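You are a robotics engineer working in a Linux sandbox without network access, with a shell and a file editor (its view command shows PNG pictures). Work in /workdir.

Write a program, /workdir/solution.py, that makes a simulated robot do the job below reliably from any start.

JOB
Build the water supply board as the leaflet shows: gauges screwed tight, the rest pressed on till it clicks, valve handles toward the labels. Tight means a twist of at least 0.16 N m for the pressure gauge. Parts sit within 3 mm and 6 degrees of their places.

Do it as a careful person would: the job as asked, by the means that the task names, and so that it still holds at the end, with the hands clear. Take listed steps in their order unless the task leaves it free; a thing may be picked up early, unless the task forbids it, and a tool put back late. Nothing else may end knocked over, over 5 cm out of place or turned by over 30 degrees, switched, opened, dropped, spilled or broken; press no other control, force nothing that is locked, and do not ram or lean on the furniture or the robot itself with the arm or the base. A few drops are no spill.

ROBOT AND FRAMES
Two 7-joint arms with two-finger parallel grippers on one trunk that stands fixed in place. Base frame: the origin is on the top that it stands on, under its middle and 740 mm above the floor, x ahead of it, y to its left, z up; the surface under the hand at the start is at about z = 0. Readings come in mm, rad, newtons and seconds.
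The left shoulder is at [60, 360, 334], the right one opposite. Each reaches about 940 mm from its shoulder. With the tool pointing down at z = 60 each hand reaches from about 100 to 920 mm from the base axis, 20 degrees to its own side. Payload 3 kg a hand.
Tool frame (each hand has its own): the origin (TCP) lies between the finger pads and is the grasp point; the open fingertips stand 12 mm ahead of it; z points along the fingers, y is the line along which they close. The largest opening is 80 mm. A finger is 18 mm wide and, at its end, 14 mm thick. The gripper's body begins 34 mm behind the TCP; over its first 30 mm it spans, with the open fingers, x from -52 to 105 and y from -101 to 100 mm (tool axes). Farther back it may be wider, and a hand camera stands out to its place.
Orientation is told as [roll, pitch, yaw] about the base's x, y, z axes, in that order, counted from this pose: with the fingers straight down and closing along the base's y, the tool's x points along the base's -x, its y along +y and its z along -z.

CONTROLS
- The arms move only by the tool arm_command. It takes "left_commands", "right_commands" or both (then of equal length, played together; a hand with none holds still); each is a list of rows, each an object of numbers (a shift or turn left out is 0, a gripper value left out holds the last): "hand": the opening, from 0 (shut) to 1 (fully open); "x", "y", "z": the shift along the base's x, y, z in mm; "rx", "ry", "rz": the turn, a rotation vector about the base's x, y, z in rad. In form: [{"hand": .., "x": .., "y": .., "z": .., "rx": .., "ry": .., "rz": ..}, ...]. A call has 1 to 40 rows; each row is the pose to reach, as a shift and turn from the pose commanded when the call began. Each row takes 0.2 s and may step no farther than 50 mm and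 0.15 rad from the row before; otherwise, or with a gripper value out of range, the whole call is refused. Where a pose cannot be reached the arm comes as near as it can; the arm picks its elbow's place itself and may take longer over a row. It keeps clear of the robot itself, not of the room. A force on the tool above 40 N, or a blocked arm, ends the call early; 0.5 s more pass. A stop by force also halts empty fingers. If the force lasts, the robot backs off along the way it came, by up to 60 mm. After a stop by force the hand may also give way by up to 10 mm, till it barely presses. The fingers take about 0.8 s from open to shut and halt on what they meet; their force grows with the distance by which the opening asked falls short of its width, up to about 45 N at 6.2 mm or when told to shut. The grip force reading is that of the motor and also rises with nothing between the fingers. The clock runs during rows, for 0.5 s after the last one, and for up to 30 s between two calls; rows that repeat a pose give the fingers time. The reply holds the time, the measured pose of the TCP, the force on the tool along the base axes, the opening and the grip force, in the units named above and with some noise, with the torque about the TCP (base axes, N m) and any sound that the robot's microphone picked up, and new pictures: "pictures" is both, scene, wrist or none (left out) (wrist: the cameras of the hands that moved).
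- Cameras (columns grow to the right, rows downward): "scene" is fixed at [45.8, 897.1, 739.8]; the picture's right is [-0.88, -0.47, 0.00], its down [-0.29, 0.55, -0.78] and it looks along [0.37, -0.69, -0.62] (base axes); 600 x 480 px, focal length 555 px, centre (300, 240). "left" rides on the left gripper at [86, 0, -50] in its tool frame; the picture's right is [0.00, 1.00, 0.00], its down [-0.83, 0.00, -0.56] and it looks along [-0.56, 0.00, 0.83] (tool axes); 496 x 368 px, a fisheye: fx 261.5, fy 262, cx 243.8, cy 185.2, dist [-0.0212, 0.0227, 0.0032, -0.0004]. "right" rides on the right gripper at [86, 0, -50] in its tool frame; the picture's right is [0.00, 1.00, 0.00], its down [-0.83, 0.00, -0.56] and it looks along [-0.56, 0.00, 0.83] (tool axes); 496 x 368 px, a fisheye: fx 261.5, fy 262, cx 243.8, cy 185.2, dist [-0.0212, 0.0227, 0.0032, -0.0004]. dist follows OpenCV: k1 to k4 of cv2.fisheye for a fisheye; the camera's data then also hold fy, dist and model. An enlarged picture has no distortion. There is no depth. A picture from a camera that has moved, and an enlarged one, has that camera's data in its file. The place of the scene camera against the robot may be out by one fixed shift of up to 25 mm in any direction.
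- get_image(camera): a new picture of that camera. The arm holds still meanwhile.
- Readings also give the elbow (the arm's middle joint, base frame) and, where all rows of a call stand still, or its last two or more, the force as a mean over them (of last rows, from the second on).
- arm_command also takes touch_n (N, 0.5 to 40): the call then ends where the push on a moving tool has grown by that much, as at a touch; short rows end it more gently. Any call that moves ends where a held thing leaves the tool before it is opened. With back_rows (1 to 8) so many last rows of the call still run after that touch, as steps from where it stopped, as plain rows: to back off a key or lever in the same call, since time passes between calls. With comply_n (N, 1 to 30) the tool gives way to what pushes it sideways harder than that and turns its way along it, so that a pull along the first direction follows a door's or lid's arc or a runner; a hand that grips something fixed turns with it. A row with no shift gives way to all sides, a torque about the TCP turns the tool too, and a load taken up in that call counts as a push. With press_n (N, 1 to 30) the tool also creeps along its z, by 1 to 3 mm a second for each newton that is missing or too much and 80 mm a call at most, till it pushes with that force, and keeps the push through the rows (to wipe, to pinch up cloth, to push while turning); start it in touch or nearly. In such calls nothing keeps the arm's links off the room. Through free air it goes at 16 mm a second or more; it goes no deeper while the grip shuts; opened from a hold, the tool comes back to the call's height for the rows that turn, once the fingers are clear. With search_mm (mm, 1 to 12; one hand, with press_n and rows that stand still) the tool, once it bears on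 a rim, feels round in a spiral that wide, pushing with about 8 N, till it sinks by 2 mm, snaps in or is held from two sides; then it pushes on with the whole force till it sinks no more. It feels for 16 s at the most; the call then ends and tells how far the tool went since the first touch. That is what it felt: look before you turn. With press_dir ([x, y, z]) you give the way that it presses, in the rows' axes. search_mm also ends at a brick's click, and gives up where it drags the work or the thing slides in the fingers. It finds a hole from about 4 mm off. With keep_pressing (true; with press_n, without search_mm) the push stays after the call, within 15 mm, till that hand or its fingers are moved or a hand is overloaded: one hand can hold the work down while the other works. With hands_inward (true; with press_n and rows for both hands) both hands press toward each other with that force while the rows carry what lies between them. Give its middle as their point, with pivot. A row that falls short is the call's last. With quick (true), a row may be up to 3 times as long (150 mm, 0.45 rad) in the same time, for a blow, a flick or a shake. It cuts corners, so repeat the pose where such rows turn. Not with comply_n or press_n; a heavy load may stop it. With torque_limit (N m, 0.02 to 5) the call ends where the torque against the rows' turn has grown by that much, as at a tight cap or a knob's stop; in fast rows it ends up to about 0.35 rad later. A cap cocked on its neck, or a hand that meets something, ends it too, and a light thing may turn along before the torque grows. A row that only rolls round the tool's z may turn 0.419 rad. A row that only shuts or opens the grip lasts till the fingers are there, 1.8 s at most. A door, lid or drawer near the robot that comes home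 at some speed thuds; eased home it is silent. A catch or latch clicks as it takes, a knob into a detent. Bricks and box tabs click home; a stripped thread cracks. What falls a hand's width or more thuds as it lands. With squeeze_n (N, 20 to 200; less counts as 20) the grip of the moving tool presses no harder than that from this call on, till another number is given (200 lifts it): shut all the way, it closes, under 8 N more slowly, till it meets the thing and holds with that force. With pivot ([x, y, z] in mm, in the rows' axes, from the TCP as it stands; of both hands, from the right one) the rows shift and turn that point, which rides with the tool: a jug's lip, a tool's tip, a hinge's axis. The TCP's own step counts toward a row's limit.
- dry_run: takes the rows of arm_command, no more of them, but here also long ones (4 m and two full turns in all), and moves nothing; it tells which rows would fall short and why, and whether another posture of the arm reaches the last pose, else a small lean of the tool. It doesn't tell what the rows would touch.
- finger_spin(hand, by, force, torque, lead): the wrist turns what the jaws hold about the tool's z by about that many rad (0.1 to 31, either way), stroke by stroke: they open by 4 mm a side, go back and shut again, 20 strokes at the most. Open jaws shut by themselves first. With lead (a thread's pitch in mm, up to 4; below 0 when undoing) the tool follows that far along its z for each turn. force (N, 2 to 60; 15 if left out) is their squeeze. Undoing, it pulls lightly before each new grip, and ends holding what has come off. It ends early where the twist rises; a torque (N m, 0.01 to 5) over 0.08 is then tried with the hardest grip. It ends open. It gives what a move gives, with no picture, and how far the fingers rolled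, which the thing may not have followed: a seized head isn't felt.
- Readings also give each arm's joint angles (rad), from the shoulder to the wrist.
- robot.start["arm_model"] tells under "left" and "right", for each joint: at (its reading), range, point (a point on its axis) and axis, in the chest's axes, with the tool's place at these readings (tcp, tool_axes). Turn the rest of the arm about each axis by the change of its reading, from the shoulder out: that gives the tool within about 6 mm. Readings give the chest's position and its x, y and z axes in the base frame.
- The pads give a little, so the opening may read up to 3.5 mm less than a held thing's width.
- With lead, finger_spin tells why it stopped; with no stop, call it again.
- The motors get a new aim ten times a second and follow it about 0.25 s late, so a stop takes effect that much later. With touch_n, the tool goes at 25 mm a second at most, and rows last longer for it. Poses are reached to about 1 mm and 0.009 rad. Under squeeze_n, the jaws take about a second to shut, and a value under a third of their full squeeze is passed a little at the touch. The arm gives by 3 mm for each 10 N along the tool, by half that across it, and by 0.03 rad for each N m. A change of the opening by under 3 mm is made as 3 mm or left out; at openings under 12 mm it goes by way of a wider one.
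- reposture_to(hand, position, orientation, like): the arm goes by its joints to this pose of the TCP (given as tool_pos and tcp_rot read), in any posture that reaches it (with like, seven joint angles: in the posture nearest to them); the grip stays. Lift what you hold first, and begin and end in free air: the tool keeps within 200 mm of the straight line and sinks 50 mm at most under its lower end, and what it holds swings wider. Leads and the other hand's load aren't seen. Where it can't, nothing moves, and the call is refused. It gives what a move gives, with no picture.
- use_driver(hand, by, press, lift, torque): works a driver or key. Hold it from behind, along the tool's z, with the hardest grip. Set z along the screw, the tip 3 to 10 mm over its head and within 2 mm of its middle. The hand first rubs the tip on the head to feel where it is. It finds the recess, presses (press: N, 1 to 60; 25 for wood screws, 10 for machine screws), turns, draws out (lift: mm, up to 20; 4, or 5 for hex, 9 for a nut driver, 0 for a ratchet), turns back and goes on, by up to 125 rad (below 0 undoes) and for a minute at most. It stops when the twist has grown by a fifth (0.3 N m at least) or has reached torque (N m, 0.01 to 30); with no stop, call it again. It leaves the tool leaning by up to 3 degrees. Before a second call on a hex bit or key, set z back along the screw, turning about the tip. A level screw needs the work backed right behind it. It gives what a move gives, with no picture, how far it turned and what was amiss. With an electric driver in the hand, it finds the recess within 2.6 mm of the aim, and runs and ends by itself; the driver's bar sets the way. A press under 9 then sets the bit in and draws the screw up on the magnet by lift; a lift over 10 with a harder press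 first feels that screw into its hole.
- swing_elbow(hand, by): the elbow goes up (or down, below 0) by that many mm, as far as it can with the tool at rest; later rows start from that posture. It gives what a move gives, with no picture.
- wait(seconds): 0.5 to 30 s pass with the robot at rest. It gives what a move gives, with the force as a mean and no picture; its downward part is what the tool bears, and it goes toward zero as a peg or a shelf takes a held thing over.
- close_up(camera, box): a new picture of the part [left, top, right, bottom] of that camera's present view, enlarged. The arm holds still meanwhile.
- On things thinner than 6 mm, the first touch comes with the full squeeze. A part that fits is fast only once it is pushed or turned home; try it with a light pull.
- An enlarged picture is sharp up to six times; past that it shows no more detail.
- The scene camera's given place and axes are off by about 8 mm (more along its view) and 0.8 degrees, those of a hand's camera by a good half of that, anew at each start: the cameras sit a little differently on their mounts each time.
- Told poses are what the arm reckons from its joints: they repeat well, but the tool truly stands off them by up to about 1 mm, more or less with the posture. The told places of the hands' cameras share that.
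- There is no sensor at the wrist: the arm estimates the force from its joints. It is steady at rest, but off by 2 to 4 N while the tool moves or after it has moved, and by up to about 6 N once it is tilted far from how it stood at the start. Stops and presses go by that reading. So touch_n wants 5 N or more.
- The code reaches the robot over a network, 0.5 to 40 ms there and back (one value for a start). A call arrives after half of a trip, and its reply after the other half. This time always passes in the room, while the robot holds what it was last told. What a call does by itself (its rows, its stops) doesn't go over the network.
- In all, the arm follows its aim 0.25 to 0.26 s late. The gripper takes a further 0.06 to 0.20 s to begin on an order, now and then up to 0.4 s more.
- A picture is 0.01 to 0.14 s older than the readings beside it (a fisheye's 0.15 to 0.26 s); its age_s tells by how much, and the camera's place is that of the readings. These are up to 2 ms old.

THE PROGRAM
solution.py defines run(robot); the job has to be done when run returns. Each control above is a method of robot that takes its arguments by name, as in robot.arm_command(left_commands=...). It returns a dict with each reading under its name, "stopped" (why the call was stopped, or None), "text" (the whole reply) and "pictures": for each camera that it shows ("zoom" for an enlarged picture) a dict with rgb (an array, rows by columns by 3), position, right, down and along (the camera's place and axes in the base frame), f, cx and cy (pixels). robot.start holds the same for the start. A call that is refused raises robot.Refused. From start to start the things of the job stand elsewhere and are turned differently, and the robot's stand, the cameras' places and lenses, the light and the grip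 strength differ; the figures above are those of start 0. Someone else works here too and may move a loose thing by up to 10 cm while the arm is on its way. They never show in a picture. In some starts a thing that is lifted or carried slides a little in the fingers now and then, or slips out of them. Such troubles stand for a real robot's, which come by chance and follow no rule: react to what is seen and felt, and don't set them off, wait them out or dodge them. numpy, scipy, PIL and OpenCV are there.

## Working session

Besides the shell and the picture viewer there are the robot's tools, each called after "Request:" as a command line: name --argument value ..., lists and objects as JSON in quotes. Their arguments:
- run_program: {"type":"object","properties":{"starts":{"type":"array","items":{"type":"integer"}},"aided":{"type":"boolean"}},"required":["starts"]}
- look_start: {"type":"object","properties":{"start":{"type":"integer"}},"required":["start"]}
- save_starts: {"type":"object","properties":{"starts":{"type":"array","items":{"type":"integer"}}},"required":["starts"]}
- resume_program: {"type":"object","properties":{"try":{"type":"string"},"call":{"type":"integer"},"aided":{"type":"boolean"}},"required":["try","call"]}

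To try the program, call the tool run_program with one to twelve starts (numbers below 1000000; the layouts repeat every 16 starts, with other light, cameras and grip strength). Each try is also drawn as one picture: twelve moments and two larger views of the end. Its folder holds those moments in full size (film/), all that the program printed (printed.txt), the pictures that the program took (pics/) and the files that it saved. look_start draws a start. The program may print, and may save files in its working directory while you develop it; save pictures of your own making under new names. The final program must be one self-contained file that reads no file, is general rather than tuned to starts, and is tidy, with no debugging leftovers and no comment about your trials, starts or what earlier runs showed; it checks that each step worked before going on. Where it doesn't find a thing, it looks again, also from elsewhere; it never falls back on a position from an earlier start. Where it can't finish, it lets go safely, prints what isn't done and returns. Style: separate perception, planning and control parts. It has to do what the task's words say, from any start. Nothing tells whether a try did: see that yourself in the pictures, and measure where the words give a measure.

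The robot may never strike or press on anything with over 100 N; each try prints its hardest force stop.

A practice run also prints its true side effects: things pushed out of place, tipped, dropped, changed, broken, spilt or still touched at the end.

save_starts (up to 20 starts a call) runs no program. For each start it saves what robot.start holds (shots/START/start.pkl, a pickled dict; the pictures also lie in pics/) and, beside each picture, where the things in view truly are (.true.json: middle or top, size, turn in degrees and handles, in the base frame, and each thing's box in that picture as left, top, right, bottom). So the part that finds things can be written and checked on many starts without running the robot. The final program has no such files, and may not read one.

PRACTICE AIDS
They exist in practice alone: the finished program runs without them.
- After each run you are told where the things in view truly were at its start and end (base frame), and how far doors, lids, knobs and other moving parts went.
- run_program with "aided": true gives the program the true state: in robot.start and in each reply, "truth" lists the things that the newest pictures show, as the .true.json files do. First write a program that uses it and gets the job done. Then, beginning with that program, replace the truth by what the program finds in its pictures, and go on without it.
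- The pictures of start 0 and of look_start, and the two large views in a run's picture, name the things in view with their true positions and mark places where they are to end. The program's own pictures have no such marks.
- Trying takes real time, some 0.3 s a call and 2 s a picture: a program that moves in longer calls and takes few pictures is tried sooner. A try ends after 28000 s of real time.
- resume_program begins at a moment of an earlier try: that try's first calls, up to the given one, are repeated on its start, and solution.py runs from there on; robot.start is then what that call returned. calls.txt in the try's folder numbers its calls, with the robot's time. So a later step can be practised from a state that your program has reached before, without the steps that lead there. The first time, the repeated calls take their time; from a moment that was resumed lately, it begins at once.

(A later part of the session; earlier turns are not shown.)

```bash
cd /workdir; cat src/00_head.py src/10_geometry.py src/20_models.py src/25_kinematics.py
```

```text
"""Builds the water supply board: headers into their clips, then end stops and gauges, then valves.

Lengths are in mm, angles in rad and poses are 4 x 4 matrices in the base frame.
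The file runs from the general to the particular: geometry, models, perception, planning, control, job.
"""
import copy
import itertools
from dataclasses import dataclass, field, replace
from functools import lru_cache

import cv2
import numpy as np
from scipy.sparse.csgraph import dijkstra
from scipy.spatial.transform import Rotation


# ======================================================================================================
# Geometry
# ======================================================================================================

EX, EY, UP = np.eye(3)
DEG = np.pi / 180


def unit(v):
    v = np.asarray(v, float)
    return v / (np.linalg.norm(v, axis=-1, keepdims=True) + 1e-12)


def pose(position=(0, 0, 0), axes=None):
    T = np.eye(4)
    T[:3, 3] = position
    if axes is not None:
        T[:3, :3] = axes
    return T


def shift(x=0.0, y=0.0, z=0.0):
    return pose((x, y, z))


def turn(axis, angle):
    return pose(axes=Rotation.from_rotvec(np.asarray(axis, float) * angle).as_matrix())


def nudge(six):
    """The pose of a shift and a rotation vector."""
    return pose(six[:3], Rotation.from_rotvec(six[3:6]).as_matrix())


def axes_from(z, x):
    """Axes with this z, and with x as near as can be to the given one."""
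    z = unit(z)
    x = unit(x - z * np.dot(x, z))
    return np.stack([x, np.cross(z, x), z], 1)


def inverse(T):
    return pose(-T[:3, :3].T @ T[:3, 3], T[:3, :3].T)


def carry(T, points):
    """Points moved by a pose, or by each pose of a stack."""
    points = np.asarray(points, float)
    if points.ndim == 1:
        return T[..., :3, :3] @ points + T[..., :3, 3]
    return points @ np.swapaxes(T[..., :3, :3], -1, -2) + T[..., None, :3, 3]


def heading(direction):
    return np.arctan2(direction[1], direction[0])


def angle_between(a, b):
    return np.arccos(np.clip(unit(a) @ unit(b), -1, 1))


def difference(A, B):
    """The shift and the rotation vector, in base axes, that lead from pose A to pose B."""
    return B[:3, 3] - A[:3, 3], Rotation.from_matrix(B[:3, :3] @ A[:3, :3].T).as_rotvec()


def roll_pitch_yaw(T):
    yaw = heading(T[:3, 0])
    R = turn(UP, -yaw) @ T
    return np.array([np.arctan2(-R[1, 2], R[1, 1]), np.arctan2(-R[2, 0], R[0, 0]), yaw])


def ramp(value, low, high):
    return np.clip((value - low) / (high - low), 0, 1)


@dataclass
class Solid:
    """A convex piece: its corners give its outline, a box or a cylinder round it gives its bulk."""
    colour: str
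    corners: np.ndarray
    frame: np.ndarray
    half: np.ndarray
    is_round: bool

    def moved(self, T):
        return Solid(self.colour, carry(T, self.corners), T @ self.frame, self.half, self.is_round)

    def skin(self, spacing):
        """Points spread over the surface of the bulk."""
        ticks = [np.linspace(-h, h, int(np.ceil(2 * h / spacing)) + 1) for h in self.half]
        grid = np.stack(np.meshgrid(*ticks), -1).reshape(-1, 3)
        grid = grid[np.isclose(np.abs(grid), self.half).any(1)]
        if self.is_round:
            grid[:, :2] = unit(grid[:, :2]) * np.abs(grid[:, :2]).max(1, keepdims=True)
        return carry(self.frame, grid)


def block(colour, x, y, z):
    """A box given by its extent along each axis."""
    low, high = np.array([x, y, z], float).T
    return Solid(colour, np.array(list(itertools.product(x, y, z)), float), pose((low + high) / 2),
                 (high - low) / 2, False)


def lathe(colour, *profile, sides=24):
    """A solid of revolution about z, given by (z, radius) pairs."""
    angles = (np.arange(sides) + 0.5) * 2 * np.pi / sides
    corners = np.array([(r * np.cos(a), r * np.sin(a), z) for z, r in profile for a in angles])
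    heights, radii = np.array(profile, float).T
    half = np.array([radii.max(), radii.max(), np.ptp(heights) / 2])
    return Solid(colour, corners, shift(z=heights.min() + half[2]), half, True)


class Body:
    """A union of solids."""

    def __init__(self, solids):
        self.solids = list(solids)
        self.frames = np.array([s.frame for s in self.solids]).reshape(-1, 4, 4)
        self.halves = np.array([s.half for s in self.solids]).reshape(-1, 3)
        self.is_round = np.array([s.is_round for s in self.solids], bool)
        self.centres = self.frames[:, :3, 3]

    def __add__(self, other):
        return Body(self.solids + other.solids)

    def moved(self, T):
        return Body(s.moved(T) for s in self.solids)

    def grown(self, border):
        return Body(replace(s, half=s.half + border) for s in self.solids)

    def near(self, point, reach):
        gaps = np.linalg.norm(self.centres - point, axis=1) - np.linalg.norm(self.halves, axis=1)
        return Body(itertools.compress(self.solids, gaps < reach))

    def in_line(self, eye, point, reach):
        """The solids that the eye sees within reach of a point: before, beside or behind it."""
        rays, sight = self.centres - eye, point - eye
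        sizes = np.arcsin((np.linalg.norm(self.halves, axis=1) / np.linalg.norm(rays, axis=1)).clip(0, 1))
        apart = np.arccos((unit(rays) @ unit(sight)).clip(-1, 1)) - sizes
        return Body(itertools.compress(self.solids, apart < np.arctan(reach / np.linalg.norm(sight))))

    def corners(self):
        return np.concatenate([s.corners for s in self.solids])

    def skin(self, spacing):
        return np.concatenate([s.skin(spacing) for s in self.solids])

    def distance(self, points, reach=60.0):
        """The signed distance from each point to the bulk; exact up to reach."""
        flat = np.ascontiguousarray(points.reshape(-1, 3).T, np.float32)
        nearest = np.full(flat.shape[1], reach, np.float32)
        extents = np.einsum('kij,kj->ki', np.abs(self.frames[:, :3, :3]), self.halves) + reach
        low, high = (self.centres - extents).astype(np.float32), (self.centres + extents).astype(np.float32)
        for k in np.flatnonzero(((high > flat.min(1, initial=np.inf)) & (low < flat.max(1, initial=-np.inf))).all(1)):
            close = np.flatnonzero(((flat > low[k, :, None]) & (flat < high[k, :, None])).all(0))
            if len(close):
                axes = self.frames[k, :3, :3].T.astype(np.float32)
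                x, y, z = np.abs(axes @ (flat[:, close] - self.centres[k, :, None].astype(np.float32)))
                hx, hy, hz = self.halves[k].astype(np.float32)
                gaps = np.array((np.hypot(x, y) - hx, z - hz) if self.is_round[k] else (x - hx, y - hy, z - hz))
                gap = np.sqrt((np.maximum(gaps, 0) ** 2).sum(0)) + np.minimum(gaps.max(0), 0)
                nearest[close] = np.minimum(nearest[close], gap)
        return nearest.reshape(points.shape[:-1])

    def blocks(self, eye, points):
        """Whether the box round any solid lies between the eye and each point."""
        flat = points.reshape(-1, 3)
        rays = (flat - eye).astype(np.float32)
        hidden = np.zeros(len(flat), bool)
        for frame, half in zip(self.frames, self.halves):
            start = carry(inverse(frame), eye)
            if (np.abs(start) > half).any():
                steps = frame[:3, :3].T.astype(np.float32) @ rays.T + np.float32(1e-6)
                a, b = (((side * half - start).astype(np.float32)[:, None] / steps) for side in (-1, 1))
                entry, leave = np.minimum(a, b).max(0), np.maximum(a, b).min(0)
                hidden |= (entry < leave) & (entry < 1) & (entry > 0)
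        return hidden.reshape(points.shape[:-1])


NOTHING = Body([])


# ======================================================================================================
# Models: the parts, the workplace and the robot
# ======================================================================================================

# A fitting's frame has its origin in the mouth (a gauge's: the end of the thread) and z along its axis.
# A valve's handle stands out along x. A header's frame has its origin under its middle, z along the
# stubs and y toward the coloured end, like the board's.
STUB_Y = (48, -12, -72, -132)
PORT_Y = 118
STUB_TOP, PORT_TOP = 64, 46
ROW_X = {'blue': -56, 'red': 56}
VALVE_STUBS = {'red': (0, 2), 'blue': (0, 2, 3)}
BOARD_TOP, CLIP_FLOOR = 18, 30
GAUGE_PITCH, GAUGE_TORQUE, GAUGE_TURNS = 1.4, 0.3, 12.0
ALONG_X, ALONG_Y = turn(EY, np.pi / 2), turn(EX, -np.pi / 2)


def bar(colour, start, end):
    """A length of a header's octagonal bar."""
    radius = 14 / np.cos(np.pi / 8)
    return lathe(colour, (start, radius), (end, radius), sides=8).moved(shift(z=14) @ ALONG_Y)


def header_body(colour):
    cuts = (-172, -102, -42, 18, 83, 148)
    solids = [bar('brass', a, b) for a, b in zip(cuts, cuts[1:])] + [bar(colour, 148, 172)]
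    solids += [block(colour, (-4, 4), (y - 10, y + 10), (28, 28.2)) for y in (83, 18, -42, -102)]
    solids.append(lathe('brass', (28, 11), (PORT_TOP, 11)).moved(shift(y=PORT_Y)))
    for y in STUB_Y:
        solids.append(lathe('brass', (28, 11.2), (34, 11.2), sides=6).moved(shift(y=y) @ turn(UP, np.pi / 6)))
        solids.append(lathe('copper', (34, 8), (62.5, 8), (STUB_TOP, 6.7)).moved(shift(y=y)))
    return Body(solids)


SOCKET = [lathe('bore', (-0.1, 8), (0, 8)), lathe('grey', (0, 11.1), (2.4, 11.1)),
          lathe('brass', (2.4, 11.4), (3, 12), (22, 12))]


def valve_body(colour):
    return Body(SOCKET + [lathe('brass', (22, 12), (29, 13.2), (35, 13.5), (41, 13), (46, 11)),
                          lathe('brass', (46, 10.8), (63.4, 10.8)),
                          lathe('brass', (63.4, 5.9), (78, 5.9)),
                          lathe('brass', (13, 4), (21, 4), sides=12).moved(shift(z=35) @ ALONG_X),
                          block(colour, (21.3, 29.3), (-18.3, 18.3), (29.7, 40.5))])


STOP_BODY = Body(SOCKET + [lathe('brass', (22, 12.3), (26, 12.2), (31, 8.3))])
GAUGE_BODY = Body([lathe('brass', (0, 6.4), (13, 6.4)),
                   lathe('brass', (13, 7.6), (21, 7.6)),
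                   lathe('black', (21, 23), (22, 24), (43, 24), (44, 23)),
                   lathe('white', (44, 21.8), (44.1, 21.8))])


def all_round(count, *orientations):
    return [turn(UP, yaw) @ R for R in orientations for yaw in np.arange(count) * 2 * np.pi / count]


@dataclass(eq=False)
class Kind:
    """A kind of part.

    colours says how much each colour counts in recognising it; a match must reach least_score by its colours
    and least_certainty by its outline. rests are the ways it comes to lie and leans the turns that may come
    on top. upright is the point and width of the hold from above by which it is fitted. The other ways to hold
    it are (point, width, merit): grips close across its axis and pinches along it.
    """
    name: str
    body: Body
    colours: dict
    least_score: float
    least_certainty: float
    rests: list
    leans: list
    upright: tuple
    grips: list
    pinches: list
    is_round: bool = False

    def __post_init__(self):
        corners = self.body.corners()
        self.middle = (corners.min(0) + corners.max(0)) / 2
        self.radius = np.linalg.norm(corners - self.middle, axis=1).max()
        self.height = corners[:, 2].max()
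        skin = self.body.skin(12)
        self.samples = skin[np.unique(np.round(skin / 16), axis=0, return_index=True)[1]]


def stretch(width, *heights, merit=0.0):
    """Ways to hold a part on its axis, each a little worse than the one before."""
    return [((0, 0, z), width, merit - 0.25 * rank) for rank, z in enumerate(heights)]


STANDING, HEAD_DOWN = np.eye(4), turn(EY, np.pi)
VALVE_ON_SIDE = [turn(EY, 94 * DEG) @ turn(UP, side * 104 * DEG) for side in (1, -1)]
VALVE_ON_HANDLE = [turn(EY, tilt * DEG) for tilt in (122, 58)]
HEADERS = {colour: Kind(f'{colour} header', header_body(colour), {'brass': 1, 'copper': 1, colour: 2}, 350, 0.3,
                        all_round(72, STANDING), [turn(EY, roll * DEG) for roll in (0, 45, -45, 91, -91)],
                        ((0, STUB_Y[1], 50.5), 16), [((0, STUB_Y[1], 50.5), 16, 0.0)], [])
           for colour in ROW_X}
VALVES = {colour: Kind(f'{colour} valve', valve_body(colour), {'brass': 1, colour: 3}, 140, 0.38,
                       all_round(24, *VALVE_ON_SIDE, *VALVE_ON_HANDLE) + all_round(12, STANDING),
                       [turn(EX, end + lean) for end in (0, np.pi) for lean in (0, 0.3, -0.3)],
                       ((0, 0, 58), 24), stretch(24, 14, 10, 6, 55, 59) + stretch(11.6, 76, merit=-1.25),
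                       [((26, y, 35), 12, -3.0) for y in (-10, 10)])
          for colour in ROW_X}
STOP = Kind('end stop', STOP_BODY, {'brass': 1, 'bore': 1}, 15, 0.45,
            all_round(12, ALONG_X, turn(EY, 130 * DEG)) + [STANDING, HEAD_DOWN], [],
            ((0, 0, 24), 24), stretch(24, 7, 11, 15) + stretch(24, 21, 3, merit=-3),
            stretch(31, 15.5, merit=-3), is_round=True)
GAUGE = Kind('gauge', GAUGE_BODY, {'black': 1, 'white': 1, 'brass': 2}, 100, 0.38,
             all_round(12, ALONG_X, turn(EY, 50 * DEG)) + [STANDING, HEAD_DOWN], [],
             ((0, 0, 35), 48), stretch(48, 27, 23, 32) + stretch(48, 40, merit=-4) + stretch(13, 6, merit=-6),
             stretch(44, 22, merit=-3), is_round=True)
FITTINGS = (*VALVES.values(), GAUGE, STOP)
KINDS_OF_PART = (*HEADERS.values(), *FITTINGS)


@dataclass(eq=False)
class Part:
    kind: Kind
    pose: np.ndarray
    certainty: float = 1.0

    @property
    def body(self):
        return self.kind.body.moved(self.pose)

    @property
    def centre(self):
        return carry(self.pose, self.kind.middle)


@dataclass(eq=False)
class Place:
    """Where a part belongs: its row, and its pose and the top of what it goes on, in that row's header."""
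    name: str
    kind: Kind
    row: str
    seat: np.ndarray
    rim: float


def stub_place(kind, row, k):
    return Place(f'{kind.name} on stub {k + 1} of the {row} header', kind, row,
                 shift(0, STUB_Y[k], 42.5) @ turn(UP, np.pi), STUB_TOP)


def gauge_place(row):
    return Place(f'gauge on the {row} header', GAUGE, row, shift(0, PORT_Y, 37), PORT_TOP)


# The leaflet's steps, in its order. The row next to the leaflet comes last, which keeps the gap between them open.
STEPS = ([Place(f'{row} header', HEADERS[row], row, np.eye(4), 20) for row in ROW_X],
         [place for row in ROW_X
          for place in (*(stub_place(STOP, row, k) for k in range(4) if k not in VALVE_STUBS[row]), gauge_place(row))],
         [stub_place(VALVES[row], row, k) for row in ROW_X for k in VALVE_STUBS[row]])
PLACES = sum(STEPS, [])
HEADER_PLACES = {place.row: place for place in STEPS[0]}


def label(colour, x, y, length):
    return block(colour, (x - 9, x + 9), (y - length / 2, y + length / 2), (BOARD_TOP + 0.4, BOARD_TOP + 0.5))


BOARD_LABELS = Body([label(colour if k in VALVE_STUBS[colour] else 'paper', x - 42, y, 46)
                     for colour, x in ROW_X.items() for k, y in enumerate(STUB_Y)]
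                    + [label(colour, x - 36, 145, 60) for colour, x in ROW_X.items()])
BOARD_BASE = Body([block('wood', (-115, 115), (-205, 205), (0, BOARD_TOP))]
                  + [block(colour, (x - 20.5, x + 20.5), (y - 8, y + 8), (BOARD_TOP, 50))
                     for colour, x in ROW_X.items() for y in (83, -102)]
                  + [block('grey', (x - 16, x + 16), (y - 4, y + 4), (BOARD_TOP, 48))
                     for x in ROW_X.values() for y in (176.4, -176.4)])
PEGBOARD_TOP = 9
PEGBOARD_PLATE = Body([block('wood', (-133, 133), (-100, 100), (0, PEGBOARD_TOP))])
PEGBOARD = PEGBOARD_PLATE + Body(
    lathe('wood', (PEGBOARD_TOP, radius), (21, radius), sides=12).moved(shift(x, y))
    for x, radius, ys in ((-99, 7, (-66, 0, 66)), (-33, 7, (0, 66)), (33, 7, (-66, 0, 66)), (99, 16, (-66, 66)))
    for y in ys)

# The bench in the board's frame: the leaflet on its plinth, with room for how it may stand on it.
BENCH_LOW, BENCH_HIGH = np.array([-390, -620]), np.array([460, 620])
BENCH_TOP = Body([block('', (-390, 460), (-620, 620), (-40, 0))])
LEAFLET = Body([block('grey', (205, 415), (-225, 225), (0, 61))]
               + [block('grey', (-10, 110), (-228, 228), (0, 300)).moved(shift(221, 0, 62) @ turn(EY, 27 * DEG))])
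NEXT_BENCH = Body([block('grey', (520, 1200), (-1000, 1000), (0, 400))])


FINGERTIP = 12
OPEN_PADS = Body(block('black', (-8.8, 8.8), ys, (-4.6, 10.2)) for ys in ((-49.7, -40.3), (40.3, 49.7)))


def hand_body(opening):
    """The hand in the tool frame, the four solids of its fingers first."""
    solids = []
    for side in (1, -1):
        def across(a, b):
            return sorted((side * (opening / 2 + a), side * (opening / 2 + b)))
        solids += [block('grey', (-9, 9), across(0, 15), (-7, 12)), block('grey', (-11, 11), across(9, 26), (-34, -7))]
    return Body(solids + [block('grey', (-18, 18), (-101, 101), (-50, -34)),
                          block('grey', (-31, 31), (-102, 102), (-110, -50)),
                          block('grey', (-52, -24), (-19, 19), (-78, -38)),
                          block('grey', (66, 105), (-17, 17), (-84, -43)),
                          block('grey', (28, 90), (-17, 17), (-104, -72))])


# Each arm in Craig's convention, its joint ranges, and balls (x, y, z, radius) that cover each link.
HANDS = ('left', 'right')
SIDE = {'left': 1, 'right': -1}
OTHER = {'left': 'right', 'right': 'left'}
LINK_LENGTH = (0, 0, 0, 82.5, -82.5, 0, 88)
LINK_OFFSET = (334, 0, 316, 0, 384, 0, 0)
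LINK_TWIST = np.array([0, -90, 90, 90, -90, 90, 90]) * DEG
JOINT_ZERO = np.array([0, 0, 0, 0, 0, np.pi, 0])
JOINT_LOW = np.array([-2.862, -1.727, -2.862, 0.105, -2.862, -0.575, -3.647])
JOINT_HIGH = np.array([2.862, 1.727, 2.862, 3.036, 2.862, 3.124, 2.076])
JOINT_SLACK = np.array([0.08, 0.08, 0.08, 0.13, 0.08, 0.08, 0.08])
FLANGE_TO_TOOL = shift(z=207.3) @ turn(UP, np.pi)
LINK_BALLS = {
    2: [(0, 0, 65, 65), (0, 0, -65, 65), (0, -90, 0, 65), (0, -160, 0, 62)],
    3: [(0, 0, -80, 62), (30, 0, -30, 62), (82, 50, 0, 62), (82, -50, 0, 62)],
    4: [(-50, 45, 0, 62), (-82, 95, 0, 62)],
    5: [(0, 0, -220, 62), (0, 0, -165, 70), (0, 70, -110, 45), (0, -70, -110, 45), (0, 80, -55, 45),
        (0, -80, -55, 45), (0, 70, 0, 60), (0, -70, 0, 60)],
    6: [(0, 0, 0, 60), (88, 35, 0, 58), (88, -15, 0, 58)],
    7: [(0, 0, 70, 52), (0, 55, 72, 38), (0, -55, 72, 38)],
    8: [(0, y, z, radius) for y in (-80, -40, 0, 40, 80) for z, radius in ((-82, 42), (-52, 30))]
       + [(-38, 0, -58, 28), (86, 0, -62, 30), (55, 0, -88, 28)]
       + [(0, y, -6, 24) for y in (-48, -16, 16, 48)]}
MAST = Body([block('grey', (-110, 48), (-32, 32), (0, 1000)), lathe('grey', (0, 50), (40, 50))])
ARM_FOOT = Body([lathe('grey', (0, 74), (70, 74)), lathe('grey', (70, 64), (280, 64)),
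                 lathe('grey', (200, 80), (395, 80)), block('grey', (-160, 20), (-95, 95), (0, 25)),
                 block('grey', (-160, 0), (-75, 75), (25, 130))])


# ======================================================================================================
# Kinematics
# ======================================================================================================

def link(joint, angle):
    """The pose of a link in the one before it, for each angle."""
    angle = np.asarray(angle, float)
    c, s, zero = np.cos(angle), np.sin(angle), np.zeros(angle.shape)
    ct, st, offset = np.cos(LINK_TWIST[joint]), np.sin(LINK_TWIST[joint]), LINK_OFFSET[joint]
    entries = [c, -s, zero, zero + LINK_LENGTH[joint], s * ct, c * ct, zero - st, zero - st * offset,
               s * st, c * st, zero + ct, zero + ct * offset, zero, zero, zero, zero + 1]
    return np.stack(entries, -1).reshape(angle.shape + (4, 4))


def joint_signs(hand):
    return np.where(np.arange(7) % 2, (1, 1, 1, -1, 1, -1, 1), -SIDE[hand])


def arm_base(hand):
    return shift(60, 360 * SIDE[hand])


def link_poses(hand, joints):
    """The poses of the base, the seven links and the tool."""
    angles = joints * joint_signs(hand) + JOINT_ZERO
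    poses = [arm_base(hand)]
    for joint in range(7):
        poses.append(poses[-1] @ link(joint, angles[..., joint]))
    return poses + [poses[-1] @ FLANGE_TO_TOOL]


def tool_pose(hand, joints):
    return link_poses(hand, joints)[-1]


def to_end(joints):
    return np.minimum(joints - JOINT_LOW, JOINT_HIGH - joints)


def postures(hand, T, count=48):
    """Joint angles that bring the tool to a pose, in closed form for a spread of last-joint angles."""
    last = np.linspace(JOINT_LOW[6], JOINT_HIGH[6], count + 2)[1:-1] * -SIDE[hand]
    wrist = inverse(arm_base(hand)) @ T @ inverse(FLANGE_TO_TOOL) @ np.linalg.inv(link(6, last))
    shoulder = np.einsum('nji,nj->ni', wrist[:, :3, :3], LINK_OFFSET[0] * UP - wrist[:, :3, 3])
    upper, lower, crank = LINK_OFFSET[2], LINK_OFFSET[4], LINK_LENGTH[3]
    a, b = np.hypot(upper, crank), np.hypot(lower, crank)
    found = []
    with np.errstate(invalid='ignore'):
        elbow = (np.arccos((a * a + b * b - (shoulder ** 2).sum(1)) / (2 * a * b))
                 + np.arctan2(upper, crank) + np.arctan2(lower, crank) - 2 * np.pi)
        seen = carry(np.linalg.inv(link(3, np.nan_to_num(elbow)) @ link(4, 0.0)), -upper * UP)
        rise = np.arcsin(seen[:, 2] / np.hypot(shoulder[:, 0], shoulder[:, 1]))
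    for sixth in np.array([rise, np.pi - rise]) - heading(shoulder.T):
        fifth = heading(seen.T) - heading(np.einsum('nij,nj->in', link(5, sixth)[:, :3, :3], shoulder))
        R = wrist[:, :3, :3] @ (link(3, elbow) @ link(4, fifth) @ link(5, sixth))[:, :3, :3].transpose(0, 2, 1)
        for k in (1, -1):
            found.append(np.stack([np.arctan2(k * R[:, 1, 2], k * R[:, 0, 2]), k * np.arccos(R[:, 2, 2].clip(-1, 1)),
                                   np.arctan2(k * R[:, 2, 1], -k * R[:, 2, 0]), elbow, fifth, sixth, last], 1))
    joints = ((np.concatenate(found) - JOINT_ZERO) * joint_signs(hand) - JOINT_LOW) % (2 * np.pi) + JOINT_LOW
    return joints[(to_end(joints) > JOINT_SLACK).all(1)]


BALL_RADII = np.array([ball[3] for balls in LINK_BALLS.values() for ball in balls], float)
BALL_LINKS = np.array([index for index, balls in LINK_BALLS.items() for _ in balls])


def ball_centres(hand, joints):
    poses = link_poses(hand, joints)
    return np.concatenate([carry(poses[index], np.array(balls)[:, :3]) for index, balls in LINK_BALLS.items()], -2)


def arm_body(hand, joints):
    """The links of an arm, without the hand."""
    balls = zip(ball_centres(hand, joints)[BALL_LINKS < 8], BALL_RADII)
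    return Body(lathe('grey', (-r, 0.45 * r), (-0.4 * r, r), (0.4 * r, r), (r, 0.45 * r), sides=8).moved(pose(centre))
                for centre, r in balls)


FINGERS_DOWN = turn(EY, np.pi)
CAMERA_MOUNT = pose((86, 0, -50), axes_from((-0.562, 0, 0.827), EY))
FEET = {hand: ARM_FOOT.moved(arm_base(hand)) for hand in HANDS}
TRUNK = MAST + FEET['left'] + FEET['right']
# The robot won't take a hand close to the columns of its arms.
COLUMNS = Body(s for foot in FEET.values() for s in foot.solids if s.is_round).grown(27)
KEEP_OFF = TRUNK + COLUMNS
```

```bash
cd /workdir; cat src/30_vision.py
```

```text
# ======================================================================================================
# Perception: pictures, colours and the fitting of models
# ======================================================================================================

@dataclass
class Calibration:
    """What is learnt about a camera: how it sits off its mount, and its colour cast."""
    offset: np.ndarray = field(default_factory=lambda: np.zeros(6))
    cast: np.ndarray = field(default_factory=lambda: np.zeros(3))


class View:
    """A hand camera's picture, with the tool's pose at the time, and the robot as it then stood in the way."""

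    def __init__(self, picture, tool, calibration, cover=NOTHING):
        self.rgb = np.ascontiguousarray(picture['rgb'])
        self.tool, self.calibration, self.cover = tool, calibration, cover
        self.focal = np.array([picture['f'], picture.get('fy', picture['f'])], float)
        self.middle = np.array([picture['cx'], picture['cy']], float) - 0.5
        self.lens = picture.get('dist') if picture.get('model') == 'fisheye' else None
        self.size = np.array(self.rgb.shape[1::-1])
        self.level = np.log(np.median(self.rgb[::4, ::4, 1]) + 6.0)
        self.update()

    def update(self):
        self.frame = self.tool @ CAMERA_MOUNT @ nudge(self.calibration.offset)
        self.eye = self.frame[:3, 3]

    def uncovered(self):
        view = copy.copy(self)
        view.cover = NOTHING
        return view

    def project(self, points):
        q = (points - self.eye) @ self.frame[:3, :3]
        if self.lens is None:
            return q[..., :2] / np.maximum(q[..., 2:], 1e-3) * self.focal + self.middle
        angle = np.minimum(np.arctan2(np.linalg.norm(q[..., :2], axis=-1), q[..., 2]), 1.6)
        radius = angle * np.polyval([*self.lens[::-1], 1], angle ** 2)
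        return unit(q[..., :2]) * radius[..., None] * self.focal + self.middle

    def shows(self, points, border=2):
        uv = self.project(points)
        return ((uv >= border) & (uv <= self.size - 1 - border)).all(-1)

    def hides(self, points):
        return self.cover.blocks(self.eye, points)

    def grain(self, point):
        """The size of a pixel at that point."""
        return np.linalg.norm(point - self.eye) / self.focal[0]

    def sample(self, points, blur=0.0):
        """The colours at a two-dimensional array of points, blurred by so many pixels."""
        uv = self.project(points).astype(np.float32)
        rgb = cv2.GaussianBlur(self.rgb, (0, 0), blur) if blur > 0.5 else self.rgb
        return cv2.remap(rgb, uv[..., 0], uv[..., 1], cv2.INTER_LINEAR, borderMode=cv2.BORDER_REPLICATE)

    def colours(self, points, blur=0.0):
        return classify(self.sample(points, blur), self.calibration.cast, self.level)


def classify(rgb, cast, level):
    """How much each pixel looks like each material, from 0 to 1."""
    logs = np.log(rgb + np.float32(6)) - cast.astype(np.float32)
    red, yellow = logs[..., 0] - logs[..., 1], logs[..., 1] - logs[..., 2]
    light = logs[..., 1] - np.float32(level)
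    glare = ramp(rgb[..., 0].astype(np.float32), 235, 252)
    plain = ramp(np.hypot(red, yellow), 0.45, 0.2)
    brass = ramp(yellow - red + 0.15 * glare, 0.18, 0.42) * ramp(yellow + 0.3 * glare, 0.3, 0.5)
    return {'brass': brass,
            'bore': np.maximum(brass, ramp(light, -0.4, -1.0)),
            'copper': ramp(red, 0.3, 0.45) * ramp(yellow, 0.12, 0.3) * ramp(yellow - red, 0.35, 0.15),
            'red': ramp(red - 0.8 * yellow, 0.2, 0.5),
            'blue': ramp(-red - yellow, 0.25, 0.55),
            'wood': ramp(red + yellow, 0.15, 0.35) * ramp(red + yellow, 0.95, 0.7),
            'black': ramp(light, 0.0, -0.9) * plain,
            'white': ramp(light, -0.1, 0.5) * plain,
            'paper': ramp(red + yellow, 0.42, 0.12)}


def outlines(body, eye, project):
    """The solids from far to near, boards first, each with the corners on its outline and their projections."""
    found = []
    depth = np.linalg.norm(body.centres - eye, axis=1) + [1e4 * (s.colour == 'wood') for s in body.solids]
    for k in np.argsort(-depth):
        solid = body.solids[k]
        flat = project(solid.corners)
        hull = cv2.convexHull(flat.astype(np.float32), returnPoints=False)[:, 0]
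        found.append((solid, solid.corners[hull], flat[hull]))
    return found


def outline_points(body, others, view, spacing):
    """Points on the visible colour edges of a body: place, outward direction, colours inside and outside."""
    middle = body.centres.mean(0)
    ahead, size = middle - view.eye, np.linalg.norm(body.corners() - middle, axis=1).max()
    axes = axes_from(ahead, view.frame[:3, 0])

    def project(points):
        q = (points - view.eye) @ axes
        return q[:, :2] / np.maximum(q[:, 2:], 1.0) * np.linalg.norm(ahead)

    drawn = outlines(body + others.in_line(view.eye, middle, 1.5 * size), view.eye, project)
    own = {id(solid) for solid in body.solids}
    points, outward, owner = [], [], []
    for k, (solid, corners, flat) in enumerate(drawn):
        if id(solid) in own and solid.colour != 'grey':
            run = np.cumsum(np.linalg.norm(np.roll(flat, -1, 0) - flat, axis=1))
            marks = np.arange(spacing / 2, run[-1], spacing)
            side = np.searchsorted(run, marks)
            part = (run[side] - marks) / np.diff(run, prepend=0)[side]
            start, end = corners[side], corners[(side + 1) % len(corners)]
            points.append(end + (start - end) * part[:, None])
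            outward.append(unit(np.cross(end - start, points[-1] - view.eye)))
            owner += [k] * len(marks)
    points, outward, owner = np.concatenate(points), np.concatenate(outward), np.array(owner)
    probes = project(np.concatenate([points - 0.2 * outward, points + 0.7 * outward]))
    front = np.full(len(probes), -1)
    for k, (_, _, flat) in enumerate(drawn):
        sides = np.roll(flat, -1, 0) - flat
        normals = np.stack([sides[:, 1], -sides[:, 0]], 1)
        front[(probes @ normals.T <= (normals * flat).sum(1)).all(1)] = k
    inner, outer = front.reshape(2, -1)
    names = np.array([solid.colour for solid, _, _ in drawn] + [''])
    keep = (inner <= owner) & (outer < owner) & (names[outer] != names[owner]) & view.shows(points, 4)
    keep &= ~view.hides(points)
    return points[keep], outward[keep], names[owner[keep]], names[outer[keep]]


@dataclass
class Edges:
    """Outline points of a model, and where a picture shows the matching edges."""
    view: View
    points: np.ndarray
    pixels: np.ndarray
    normals: np.ndarray
    strength: np.ndarray
    noise: float

    def misfit(self, motion):
        """How far each point lies from its edge once the model has made this motion."""
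        return ((self.view.project(carry(motion, self.points)) - self.pixels) * self.normals).sum(1)


DARK_RIM = 0.35  # Brass darkens toward its outline, and so looks this much smaller than it is.


def find_edges(body, others, view, span, spacing):
    """Looks for the edge of each outline point within span of it."""
    grain = view.grain(body.centres.mean(0))
    points, outward, inside, outside = outline_points(body, others, view, max(spacing, 1.5 * grain))
    if len(points) < 6:
        return None
    step, width = max(0.5 * grain, span / 12), 4
    count = int(np.ceil(span / step)) + 1
    offsets = np.arange(0.5 - count - width, count + width) * step
    seen = view.colours(points[:, None] + outward[:, None] * offsets[:, None], max(0.6, 0.6 * step / grain))
    profile = np.zeros((len(points), len(offsets)), np.float32)
    for colour, likeness in seen.items():
        profile[inside == colour] += likeness[inside == colour]
        profile[outside == colour] -= likeness[outside == colour]
    profile[np.isin(outside, list(seen))] /= 2
    kernel = np.array([[0.15, 0.25, 0.3, 0.3, -0.3, -0.3, -0.25, -0.15]], np.float32)
    drop = cv2.filter2D(profile, -1, kernel)[:, width:width + 2 * count + 1]
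    places = np.arange(-count, count + 1) * step
    best = np.argmax((drop * (1 - 0.3 * (places / places[-1]) ** 2))[:, 1:-1], 1) + 1
    before, peak, after = (drop[np.arange(len(best)), best + k] for k in (-1, 0, 1))
    between = np.clip(0.5 * (after - before) / np.maximum(2 * peak - before - after, 1e-3), -1, 1)
    edge = points + outward * (places[best] + between * step + DARK_RIM * (inside == 'brass'))[:, None]
    along = np.cross(outward, unit(points - view.eye))
    pixels = view.project(edge)
    tangent, across = view.project(edge + along) - pixels, view.project(edge + outward) - pixels
    normals = np.stack([tangent[:, 1], -tangent[:, 0]], 1)
    normals /= (normals * across).sum(1, keepdims=True)
    return Edges(view, points, pixels, normals, np.clip(peak, 0, 1), np.hypot(0.3, 0.5 * grain))


def solve(misfit, weights, scale, start, spread, rounds=3):
    """Robust Gauss-Newton steps from start; spread says how far each unknown is expected from zero."""
    x, deltas = start.copy(), np.diag(np.minimum(spread, 1.0) * 1e-3)
    slope = np.stack([(misfit(x + d) - misfit(x)) / d.sum() for d in deltas], 1)
    for _ in range(rounds):
        residual = misfit(x)
        w = weights / (1 + (residual / scale) ** 2)
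        x -= np.linalg.solve(slope.T * w @ slope + np.diag(spread ** -2.0),
                             slope.T @ (w * residual) + x / spread ** 2)
    return x


def edge_weights(edges, span):
    """The weight of each edge, and the misfit at which it counts half."""
    weights = np.concatenate([ramp(e.strength, 0.1, 0.6) / e.noise ** 2 / 6 for e in edges])
    scale = np.concatenate([np.full(len(e.points), max(e.noise, span / 4)) for e in edges])
    return weights, scale


def agreement(edges, motion):
    """The share of the outline that the picture confirms."""
    close = ramp(np.abs(edges.misfit(motion)), 3 * edges.noise + 0.3, edges.noise + 0.3)
    return float(np.mean(close * ramp(edges.strength, 0.1, 0.4)))


def fit_pose(body, T, views, others, spread, spans=(6, 4, 2.5, 1.5), axes=None):
    """Fits a body to the edges in the views, starting at pose T.

    spread is the leeway along and about the given axes (else the base's), about the body's middle.
    Several views may each be a little off, as the arms are. Returns the pose and how well the views agree.
    """
    pivot = pose(carry(T, body.centres.mean(0)), axes)
    local = inverse(pivot) @ T
    spacing = max(1.5, np.ptp(body.corners(), axis=0).max() / 60)
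    spread = np.r_[spread, np.full(2 * len(views), 0.3 if len(views) > 1 else 0.001)]

    def placed(x, k):
        return pose(views[k].frame[:3, :2] @ x[6 + 2 * k:8 + 2 * k]) @ pivot @ nudge(x) @ local

    x, score = np.zeros(len(spread)), 0.0
    for span in spans:
        found = {k: find_edges(body.moved(placed(x, k)), others, view, span, spacing) for k, view in enumerate(views)}
        edges = {k: e for k, e in found.items() if e}
        if not edges:
            break
        back = {k: inverse(placed(x, k)) for k in edges}
        x = solve(lambda y: np.concatenate([e.misfit(placed(y, k) @ back[k]) for k, e in edges.items()]),
                  *edge_weights(edges.values(), span), x, spread)
        score = np.average([agreement(e, placed(x, k) @ back[k]) for k, e in edges.items()],
                           weights=[len(e.points) for e in edges.values()])
    return pivot @ nudge(x) @ local, score


class Plan:
    """A square of a level plane, as a grid on which pictures and models are compared."""

    def __init__(self, centre, half, step):
        self.centre, self.step, self.count = np.asarray(centre, float), step, int(np.ceil(half / step))
        ticks = np.arange(-self.count, self.count + 1) * step
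        self.points = self.centre + np.stack([*np.meshgrid(ticks, ticks), np.zeros((len(ticks),) * 2)], -1)

    def cell(self, points, eye):
        """Where the rays from the eye through the points meet the grid, in cells from its middle."""
        rays = points - eye
        hits = eye[:2] + rays[..., :2] * (self.centre[2] - eye[2]) / np.minimum(rays[..., 2:], -1.0)
        return (hits - self.centre[:2]) / self.step

    def draw(self, body, eye, palette, count=None):
        """A picture of a body on the grid, with a channel for each colour of the palette."""
        count = self.count if count is None else count
        canvas = np.zeros((2 * count + 1, 2 * count + 1, len(palette)), np.uint8)
        for solid, _, flat in outlines(body, eye, lambda points: self.cell(points, eye)):
            paint = [1 if solid.colour == colour or colour == 'any' else 0 for colour in palette]
            cv2.fillConvexPoly(canvas, np.round(np.clip(flat + count, -2000, 2000) * 16).astype(np.int32),
                               paint, shift=4)
        return canvas

    def colours(self, view):
        return view.colours(self.points, 0.4 * self.step / view.grain(self.centre))
```

```bash
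cd /workdir; cat src/35_perception.py
```

```text
# ======================================================================================================
# Perception: finding the board and the parts
# ======================================================================================================

WOOD = np.array([0.19, 0.0, -0.26])
BARE_WOOD = np.stack(np.meshgrid(np.linspace(-30, -5, 12), np.linspace(-160, 160, 60), [BOARD_TOP]), -1)[:, :, 0]


def match(body, turns, plan, evidence, palette, heights=(0.0,)):
    """Tries a body in each orientation all over the plan.

    evidence holds, for each view, its eye and a picture on the plan that speaks for (above zero) or against
    each colour of the palette. heights are those tried for the body's lowest point.
    Returns (score, pose) for each orientation, best first; the score is an area.
    """
    corners = body.corners()
    middle = (corners.min(0) + corners.max(0)) / 2
    count = int(1.35 * np.linalg.norm(corners - middle, axis=1).max() / plan.step) + 2
    padded = [cv2.copyMakeBorder(e, *[count] * 4, cv2.BORDER_CONSTANT) for _, e in evidence]
    lookups, found = {}, []
    for orientation in turns:
        rest = round((carry(orientation, middle)[2] - carry(orientation, corners)[:, 2].min()) / 2) * 2
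        centred = orientation @ pose(-middle)
        placed = body.moved(pose(plan.centre) @ centred)
        maps = [cv2.matchTemplate(picture, plan.draw(placed, eye, palette, count).astype(np.float32), cv2.TM_CCORR)
                for (eye, _), picture in zip(evidence, padded)]
        best = (-np.inf, None)
        for height in heights:
            z = rest + height
            if z not in lookups:
                places = plan.points * (1, 1, 0) + z * UP
                lookups[z] = places, [(plan.cell(places, eye) + plan.count).astype(np.float32) for eye, _ in evidence]
            places, cells = lookups[z]
            total = sum(cv2.remap(m, c, None, cv2.INTER_LINEAR) for m, c in zip(maps, cells))
            _, score, _, (column, row) = cv2.minMaxLoc(total)
            score *= plan.step ** 2 / len(maps) * (1 - 0.001 * height)
            if score > best[0]:
                best = (score, pose(places[row, column]) @ centred)
        found.append(best)
    return sorted(found, key=lambda entry: -entry[0])


def find_board(view):
    """The rough pose of the board from its wood and its coloured labels, or None."""
    plan = Plan((330, 0, BOARD_TOP), 420, 4)
    seen, palette = plan.colours(view), ('wood', 'red', 'blue')
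    evidence = np.stack([seen['wood'] - 0.5, 6 * seen['red'], 6 * seen['blue'] + seen['paper']], -1)
    evidence = (evidence * view.shows(plan.points)[..., None]).astype(np.float32)
    turns = [turn(UP, yaw) for yaw in np.arange(-60, 61, 2) * DEG]
    score, T = match(BOARD_BASE + BOARD_LABELS, turns, plan, [(view.eye, evidence)], palette)[0]
    return shift(z=-T[2, 3]) @ T if score > 20000 else None


def calibrate(board, views):
    """Finds the board's pose and each camera's true pose and colour cast from views of the labels.

    The finger pads, which must be open in the views, tie each camera to its hand.

    Returns the pose and how well each view agrees with it.
    """
    cameras = list({id(view.calibration): view.calibration for view in views}.values())
    for camera in cameras:
        wood = [np.log(view.sample(carry(board, BARE_WOOD), 1.0) + 6.0).reshape(-1, 3)
                for view in views if view.calibration is camera]
        logs = np.concatenate(wood)
        camera.cast = np.median(logs - logs[:, 1:2], axis=0) - WOOD

    def placed(x):
        for camera, offset in zip(cameras, x[4:].reshape(-1, 6)):
            camera.offset = offset.copy()
        for view in views + bare:
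            view.update()
        return board @ pose(x[:3]) @ turn(UP, x[3])

    def misfit(x):
        motion = placed(x) @ back
        return np.concatenate([e.misfit(motion) for e in labels] + [e.misfit(np.eye(4)) for e in pads])

    bare = [view.uncovered() for view in views]
    spread = np.array([20, 20, 0.3, 0.1] + [5, 5, 10, 0.01, 0.01, 0.01] * len(cameras))
    x = np.r_[np.zeros(4), np.concatenate([camera.offset for camera in cameras])]
    for span in (16, 13, 9, 6, 4, 3, 2, 1.5, 1.5):
        back = inverse(placed(x))
        found = [find_edges(BOARD_LABELS.moved(placed(x)), BOARD_BASE.moved(placed(x)), view, span, 4)
                 for view in views]
        labels = [e for e in found if e]
        if not labels:
            return board, [0.0]
        pads = [find_edges(OPEN_PADS.moved(view.tool), NOTHING, view, min(span, 3), 1.5) for view in bare if span < 5]
        pads = [e for e in pads if e]
        x = solve(misfit, *edge_weights(labels + pads, span), x, spread)
    board = placed(x)
    return board, [agreement(e, board @ back) if e else 0.0 for e in found]


PART_COLOURS = ('brass', 'bore', 'copper', 'red', 'blue', 'black', 'white', 'wood')
DOUBT = 0.4


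class Patch:
    """What some views show of a square of the bench, less what the known things account for."""

    def __init__(self, centre, half, step, views, known):
        self.plan, self.eyes = Plan(centre, half, step), [view.eye for view in views]
        self.evidence = []
        for view in views:
            open_to_view = view.shows(self.plan.points)
            if open_to_view.any():
                open_to_view[open_to_view] = ~view.hides(self.plan.points[open_to_view])
            self.evidence.append({colour: (likeness - np.float32(DOUBT)) * open_to_view
                                  for colour, likeness in self.plan.colours(view).items() if colour in PART_COLOURS})
        self.discount(known)

    def merge(self):
        """Lays the views together, as if all were seen from straight above."""
        stacks = {colour: np.array([evidence[colour] for evidence in self.evidence]) for colour in PART_COLOURS}
        self.evidence = [{colour: (stack.sum(0) / (stack != 0).sum(0).clip(1, None)).astype(np.float32)
                          for colour, stack in stacks.items()}]
        self.eyes = [self.plan.centre + 1e5 * UP]
        return self

    def masks(self, body):
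        for eye, evidence in zip(self.eyes, self.evidence):
            yield cv2.dilate(self.plan.draw(body, eye, ('any',)), np.ones((3, 3), np.uint8)) > 0, evidence

    def discount(self, body):
        near = body.near(self.plan.centre, 1.5 * self.plan.count * self.plan.step + 40)
        for mask, evidence in self.masks(Body(s for s in near.solids if s.colour != 'wood')):
            for picture in evidence.values():
                picture[mask] = 0

    def forget(self, body, colours):
        for mask, evidence in self.masks(body):
            for colour in colours:
                evidence[colour][mask] = -DOUBT

    def amount(self, colour):
        """The largest area of a colour that any view shows."""
        return max((evidence[colour] > 0).sum() for evidence in self.evidence) * self.plan.step ** 2

    def search(self, kind, turns):
        """The best score and pose for a kind of part in each of these orientations, best first."""
        pictures = [(eye, np.stack([evidence[c] * weight for c, weight in kind.colours.items()], -1))
                    for eye, evidence in zip(self.eyes, self.evidence)]
        return match(kind.body, turns, self.plan, pictures, tuple(kind.colours), (0, 5, 10, 16))

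    def confirms(self, part):
        """Whether a part's colours show where they should: all but white, which may lie in the shade, a little;
        and one plainly. That must be a light one, unless the outline leaves no doubt."""
        palette = tuple(part.kind.colours)
        counts, sums = np.full(len(palette), 1e-3), np.zeros(len(palette))
        for eye, evidence in zip(self.eyes, self.evidence):
            pictures = np.stack([evidence[colour] for colour in palette], -1)
            masks = self.plan.draw(part.body, eye, palette) * (pictures != 0)
            counts += masks.sum((0, 1))
            sums += (masks * (pictures + DOUBT)).sum((0, 1))
        shares = {colour: total / count for colour, total, count in zip(palette, sums, counts)
                  if count * self.plan.step ** 2 > 100 * len(self.eyes)}
        plain = [colour for colour, share in shares.items() if share > 0.5]
        is_certain = part.certainty > (0.48 if part.kind in FITTINGS else 0.4)
        return (any(colour in ('brass', 'white') or is_certain for colour in plain)
                and all(share > 0.22 for colour, share in shares.items() if colour not in ('white', 'copper')))


def settle(part, known):
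    """Sets a part down on the bench or the board under it; one that is round is turned to have its x on top."""
    corners = part.body.corners()
    gaps = corners[:, 2].copy()
    for solid in known.solids:
        if solid.colour == 'wood' and not solid.is_round:
            over = (np.abs(carry(inverse(solid.frame), corners)) < solid.half - 3)[:, :2].all(1)
            gaps[over] = np.minimum(gaps, corners[:, 2] - solid.corners[:, 2].max())[over]
    if abs(gaps.min()) < 7:
        part.pose = shift(z=-gaps.min()) @ part.pose
    if part.kind.is_round:
        part.pose = part.pose @ turn(UP, heading(part.pose[2]))
    return part


def refine(part, views, known):
    """Finds how a part rests near where it is thought to be. Returns None if the views don't bear it out."""
    kind = part.kind
    patch = Patch(part.centre, 1.2 * kind.radius + 10, max(1.2, kind.radius / 60), views, known)
    near = known.near(part.centre, kind.radius + 30)
    ranked = patch.search(kind, [pose(axes=part.pose[:3, :3]) @ lean for lean in kind.leans] or kind.rests)
    if ranked[0][0] <= 0:
        return None
    fits = [fit_pose(kind.body, T, views, near, (6, 6, 3, 0.001, 0.001, 0.3))
            for score, T in ranked[:6] if score > 0.6 * ranked[0][0]]
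    score, T = ranked[0]
    for _ in range(6):
        better = patch.search(kind, [pose(axes=T[:3, :3]) @ turn(axis, side * 6 / kind.radius)
                                     for axis in np.eye(3)[:2 if kind.is_round else 3] for side in (1, -1)])[0]
        if better[0] < 1.01 * score:
            break
        score, T = better
    starts = [T, max(fits, key=lambda fit: fit[1])[0]]
    leaning = [fit_pose(kind.body, start, views, near, (6, 6, 4, 0.2, 0.2, 0.2)) for start in starts]
    doubt = 0.06 if kind in FITTINGS else 0.15
    part = Part(kind, *max(fits + [(T, agreed - doubt) for T, agreed in leaning], key=lambda fit: fit[1]))
    return settle(part, near) if part.certainty > kind.least_certainty and patch.confirms(part) else None


def clear_views(body, views, count=3):
    """The few views that together show a body best."""
    points = body.centres
    merits = np.array([(view.shows(points) & ~view.hides(points)) * unit(view.eye - points)[:, 2] ** 3
                       / view.grain(points.mean(0)) for view in views])
    sights = unit(np.array([view.eye for view in views]) - points.mean(0))
    need, chosen = np.ones(len(points)), []
    while len(chosen) < count and (merits @ need).max() > 0:
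        best = np.argmax(merits @ need)
        need[merits[best] > 0] /= 3
        merits[sights @ sights[best] > np.cos(12 * DEG)] /= 10
        merits[best] = 0
        chosen.append(views[best])
    return chosen


def find_parts(patch, views, known, kinds):
    """The parts of these kinds that a patch shows."""
    found = []
    for kind in kinds:
        last = np.inf
        for _ in range(6):
            if any(patch.amount(colour) < 50 for colour in kind.colours if colour in ROW_X):
                break
            score, T = patch.search(kind, kind.rests)[0]
            if score < kind.least_score or np.isclose(score, last):
                break
            rough, last = Part(kind, T), score
            best = clear_views(rough.body, views, 5 if kind in HEADERS.values() else 3)
            part = refine(rough, best, known) if best else None
            if part:
                known += part.body
                found.append(part)
            elif kind is not STOP:
                patch.forget(rough.body, set(kind.colours) - {'brass'})
                continue
            patch.discount((part or rough).body)
    return found


def find_pegboard(patch, views, known):
    """The pose of the pegboard, from its wood, or None."""
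    seen = patch.evidence[0]
    evidence = (np.maximum(seen['wood'], seen['brass'] / 2) * (known.distance(patch.plan.points) > 3))[..., None]
    turns = [turn(UP, yaw) for yaw in np.arange(-90, 90, 4) * DEG]
    score, T = match(PEGBOARD_PLATE, turns, patch.plan, [(patch.eyes[0], evidence)], ('wood',))[0]
    if score < 8000:
        return None
    return fit_pose(PEGBOARD_PLATE, shift(z=-T[2, 3]) @ T, clear_views(PEGBOARD.moved(T), views, 5), known,
                    (10, 10, 0.01, 1e-4, 1e-4, 0.1), (10, 6, 4, 3))[0]


def shows_spin(part, views, others):
    """Whether the views can tell how a part is turned about its axis: a valve must show them its handle."""
    if part.kind not in VALVES.values():
        return not part.kind.is_round
    colours = np.concatenate([outline_points(part.body, others, view, 1.5)[2] for view in views])
    return np.isin(colours, list(ROW_X)).sum() > 8


def find_spin(part, views, others):
    """The pose of a valve, turned about its axis to where the colour of its handle shows best."""
    colour, spins = part.kind.body.solids[-1].colour, np.arange(-180, 180, 2) * DEG
    scores, plan = -4 * np.abs(spins), Plan((0, 0, 0), 42, 0.6)
    for view in views:
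        hub = carry(part.pose, (0, 0, 35))
        facing = pose(hub, axes_from(view.eye - hub, view.frame[:3, 0]))
        points, back = carry(facing, plan.points), inverse(facing)
        eye, scene = carry(back, view.eye), others.in_line(view.eye, hub, 60)
        evidence = (view.colours(points, 0.6)[colour] - 0.2) * view.shows(points)
        evidence[(evidence < 0) & (view.cover + scene).blocks(view.eye, points)] = 0
        evidence[cv2.dilate(plan.draw(scene.moved(back), eye, (colour,)), np.ones((7, 7), np.uint8)) > 0] = 0
        for k, spin in enumerate(spins):
            drawn = plan.draw(part.kind.body.moved(back @ part.pose @ turn(UP, spin)), eye, (colour,))[..., 0]
            scores[k] += (drawn * evidence).sum() * plan.step ** 2
    return part.pose @ turn(UP, spins[scores.argmax()])


def likely_holds(part, tool):
    """Batches of poses that a part may have in the fingers: as thought; or square to the pads and swung."""
    yield [part.pose]
    axis, closing, tcp = part.pose[:3, 2], tool[:3, 1], pose(tool[:3, 3])
    along = (axis @ closing) * closing
    square = unit(along if abs(axis @ closing) > 0.8 else axis - along)
    T = tcp @ turn(unit(np.cross(axis, square)), angle_between(axis, square)) @ inverse(tcp) @ part.pose
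    yield [tcp @ turn(closing, swing * DEG) @ inverse(tcp) @ T for swing in (0, 20, -20, 40, -40)]


SURE_HOLD = 0.42


def fit_held(part, tool, views, others):
    """The pose of a held part, which lies centred between the pads, and how well the views agree."""
    def fit(start, swing=0.2, spans=(12, 8, 5, 3, 2, 1.2)):
        axes = np.roll(axes_from(tool[:3, 1], start[:3, 2] + 0.01 * tool[:3, 2]), -1, axis=1)
        spin = 0.2 if shows_spin(Part(part.kind, start), views, others) else 0.001
        return fit_pose(part.kind.body, start, views, others, (4, 1.5, 5, 0.002, swing, spin), spans, axes)

    best = fit(part.pose, 0.002, (7, 5, 3, 2, 1.2))
    for starts in likely_holds(part, tool):
        other = max(map(fit, starts), key=lambda found: found[1])
        best = other if other[1] > best[1] + 0.05 else best
        if best[1] > SURE_HOLD:
            break
    if part.kind in VALVES.values():
        other = fit(find_spin(Part(part.kind, best[0]), views, others), spans=(3, 2, 1.2))
        best = other if other[1] > best[1] + 0.08 else best
    return best


def find_seat(bench, place, view, held=NOTHING):
    """The pose of a place as one view shows it: by the header that it is on, or else by the board's labels."""
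    header = bench.fitted.get(HEADER_PLACES[place.row]) if place.kind in FITTINGS else None
    if header:
        marks, others = header.body.near(bench.seat(place)[:3, 3], 15), bench.things([header])
    else:
        marks = BOARD_LABELS.moved(bench.board)
        others = sum((part.body for part in bench.fitted.values()), BOARD_BASE.moved(bench.board))
    error, score = fit_pose(marks, np.eye(4), [view], others + held, (1.5, 1.5, 0.01, 1e-4, 1e-4, 0.003), (3, 2, 1.2))
    return (error if score > 0.25 else np.eye(4)) @ bench.seat(place)


def find_seated(kind, seat, view, others):
    """The pose of a part on its seat, where it may stand high or turned; None if the view doesn't show it."""
    def fit(start, spin, spans):
        return fit_pose(kind.body, start, [view], others, (0.4, 0.4, 5, 1e-4, 1e-4, spin), spans)

    low, high = (fit(shift(z=height) @ seat, 1e-4 if kind in FITTINGS else 0.2, (8, 5, 3, 2, 1.2))
                 for height in (0, 10))
    T, score = high if high[1] > low[1] + 0.02 else low
    if kind in VALVES.values():
        T, score = fit(find_spin(Part(kind, T), [view], others), 0.2, (3, 2, 2, 1.2))
    return T if score > 0.24 else None


class Tile:
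    """A square of the bench and the enlarged pictures taken of it."""

    def __init__(self, centre, half, furniture):
        self.centre, self.half, self.views = centre, half, []
        points = Plan(centre, half - 10, (half - 10) / 2.999).points.reshape(-1, 3)
        self.points = points[furniture.distance(points) > 12]
        self.times_seen = np.zeros(len(self.points))

    def holds(self, point, border=0):
        return np.abs(point - self.centre)[:2].max() < self.half + border

    def unseen(self):
        return self.points[self.times_seen < 2]

    def is_seen(self):
        return len(self.unseen()) <= 2

    def gains_by(self, view):
        """Whether an enlargement of this view would add much."""
        sight, points = view.eye - self.centre, self.unseen()
        if self.is_seen() or unit(sight)[2] < np.sin(52 * DEG) or not view.shows(self.centre, 70):
            return False
        return (all(angle_between(sight, other.eye - self.centre) > 22 * DEG for other in self.views)
                and np.mean(view.shows(points) & ~view.hides(points)) > 0.8)

    def add(self, view):
        self.views.append(view)
        self.times_seen += view.shows(self.points) & ~view.hides(self.points)

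    def parts(self, views, known, kinds):
        """The parts of these kinds that lie in the square. The views, which may be others', serve to pose them."""
        patch = Patch(self.centre, self.half + 45, 2.5, self.views[:4], known)
        return [part for part in find_parts(patch, views, known, kinds)
                if self.holds(part.centre, 10) and TRUNK.distance(part.centre) > 0]
```

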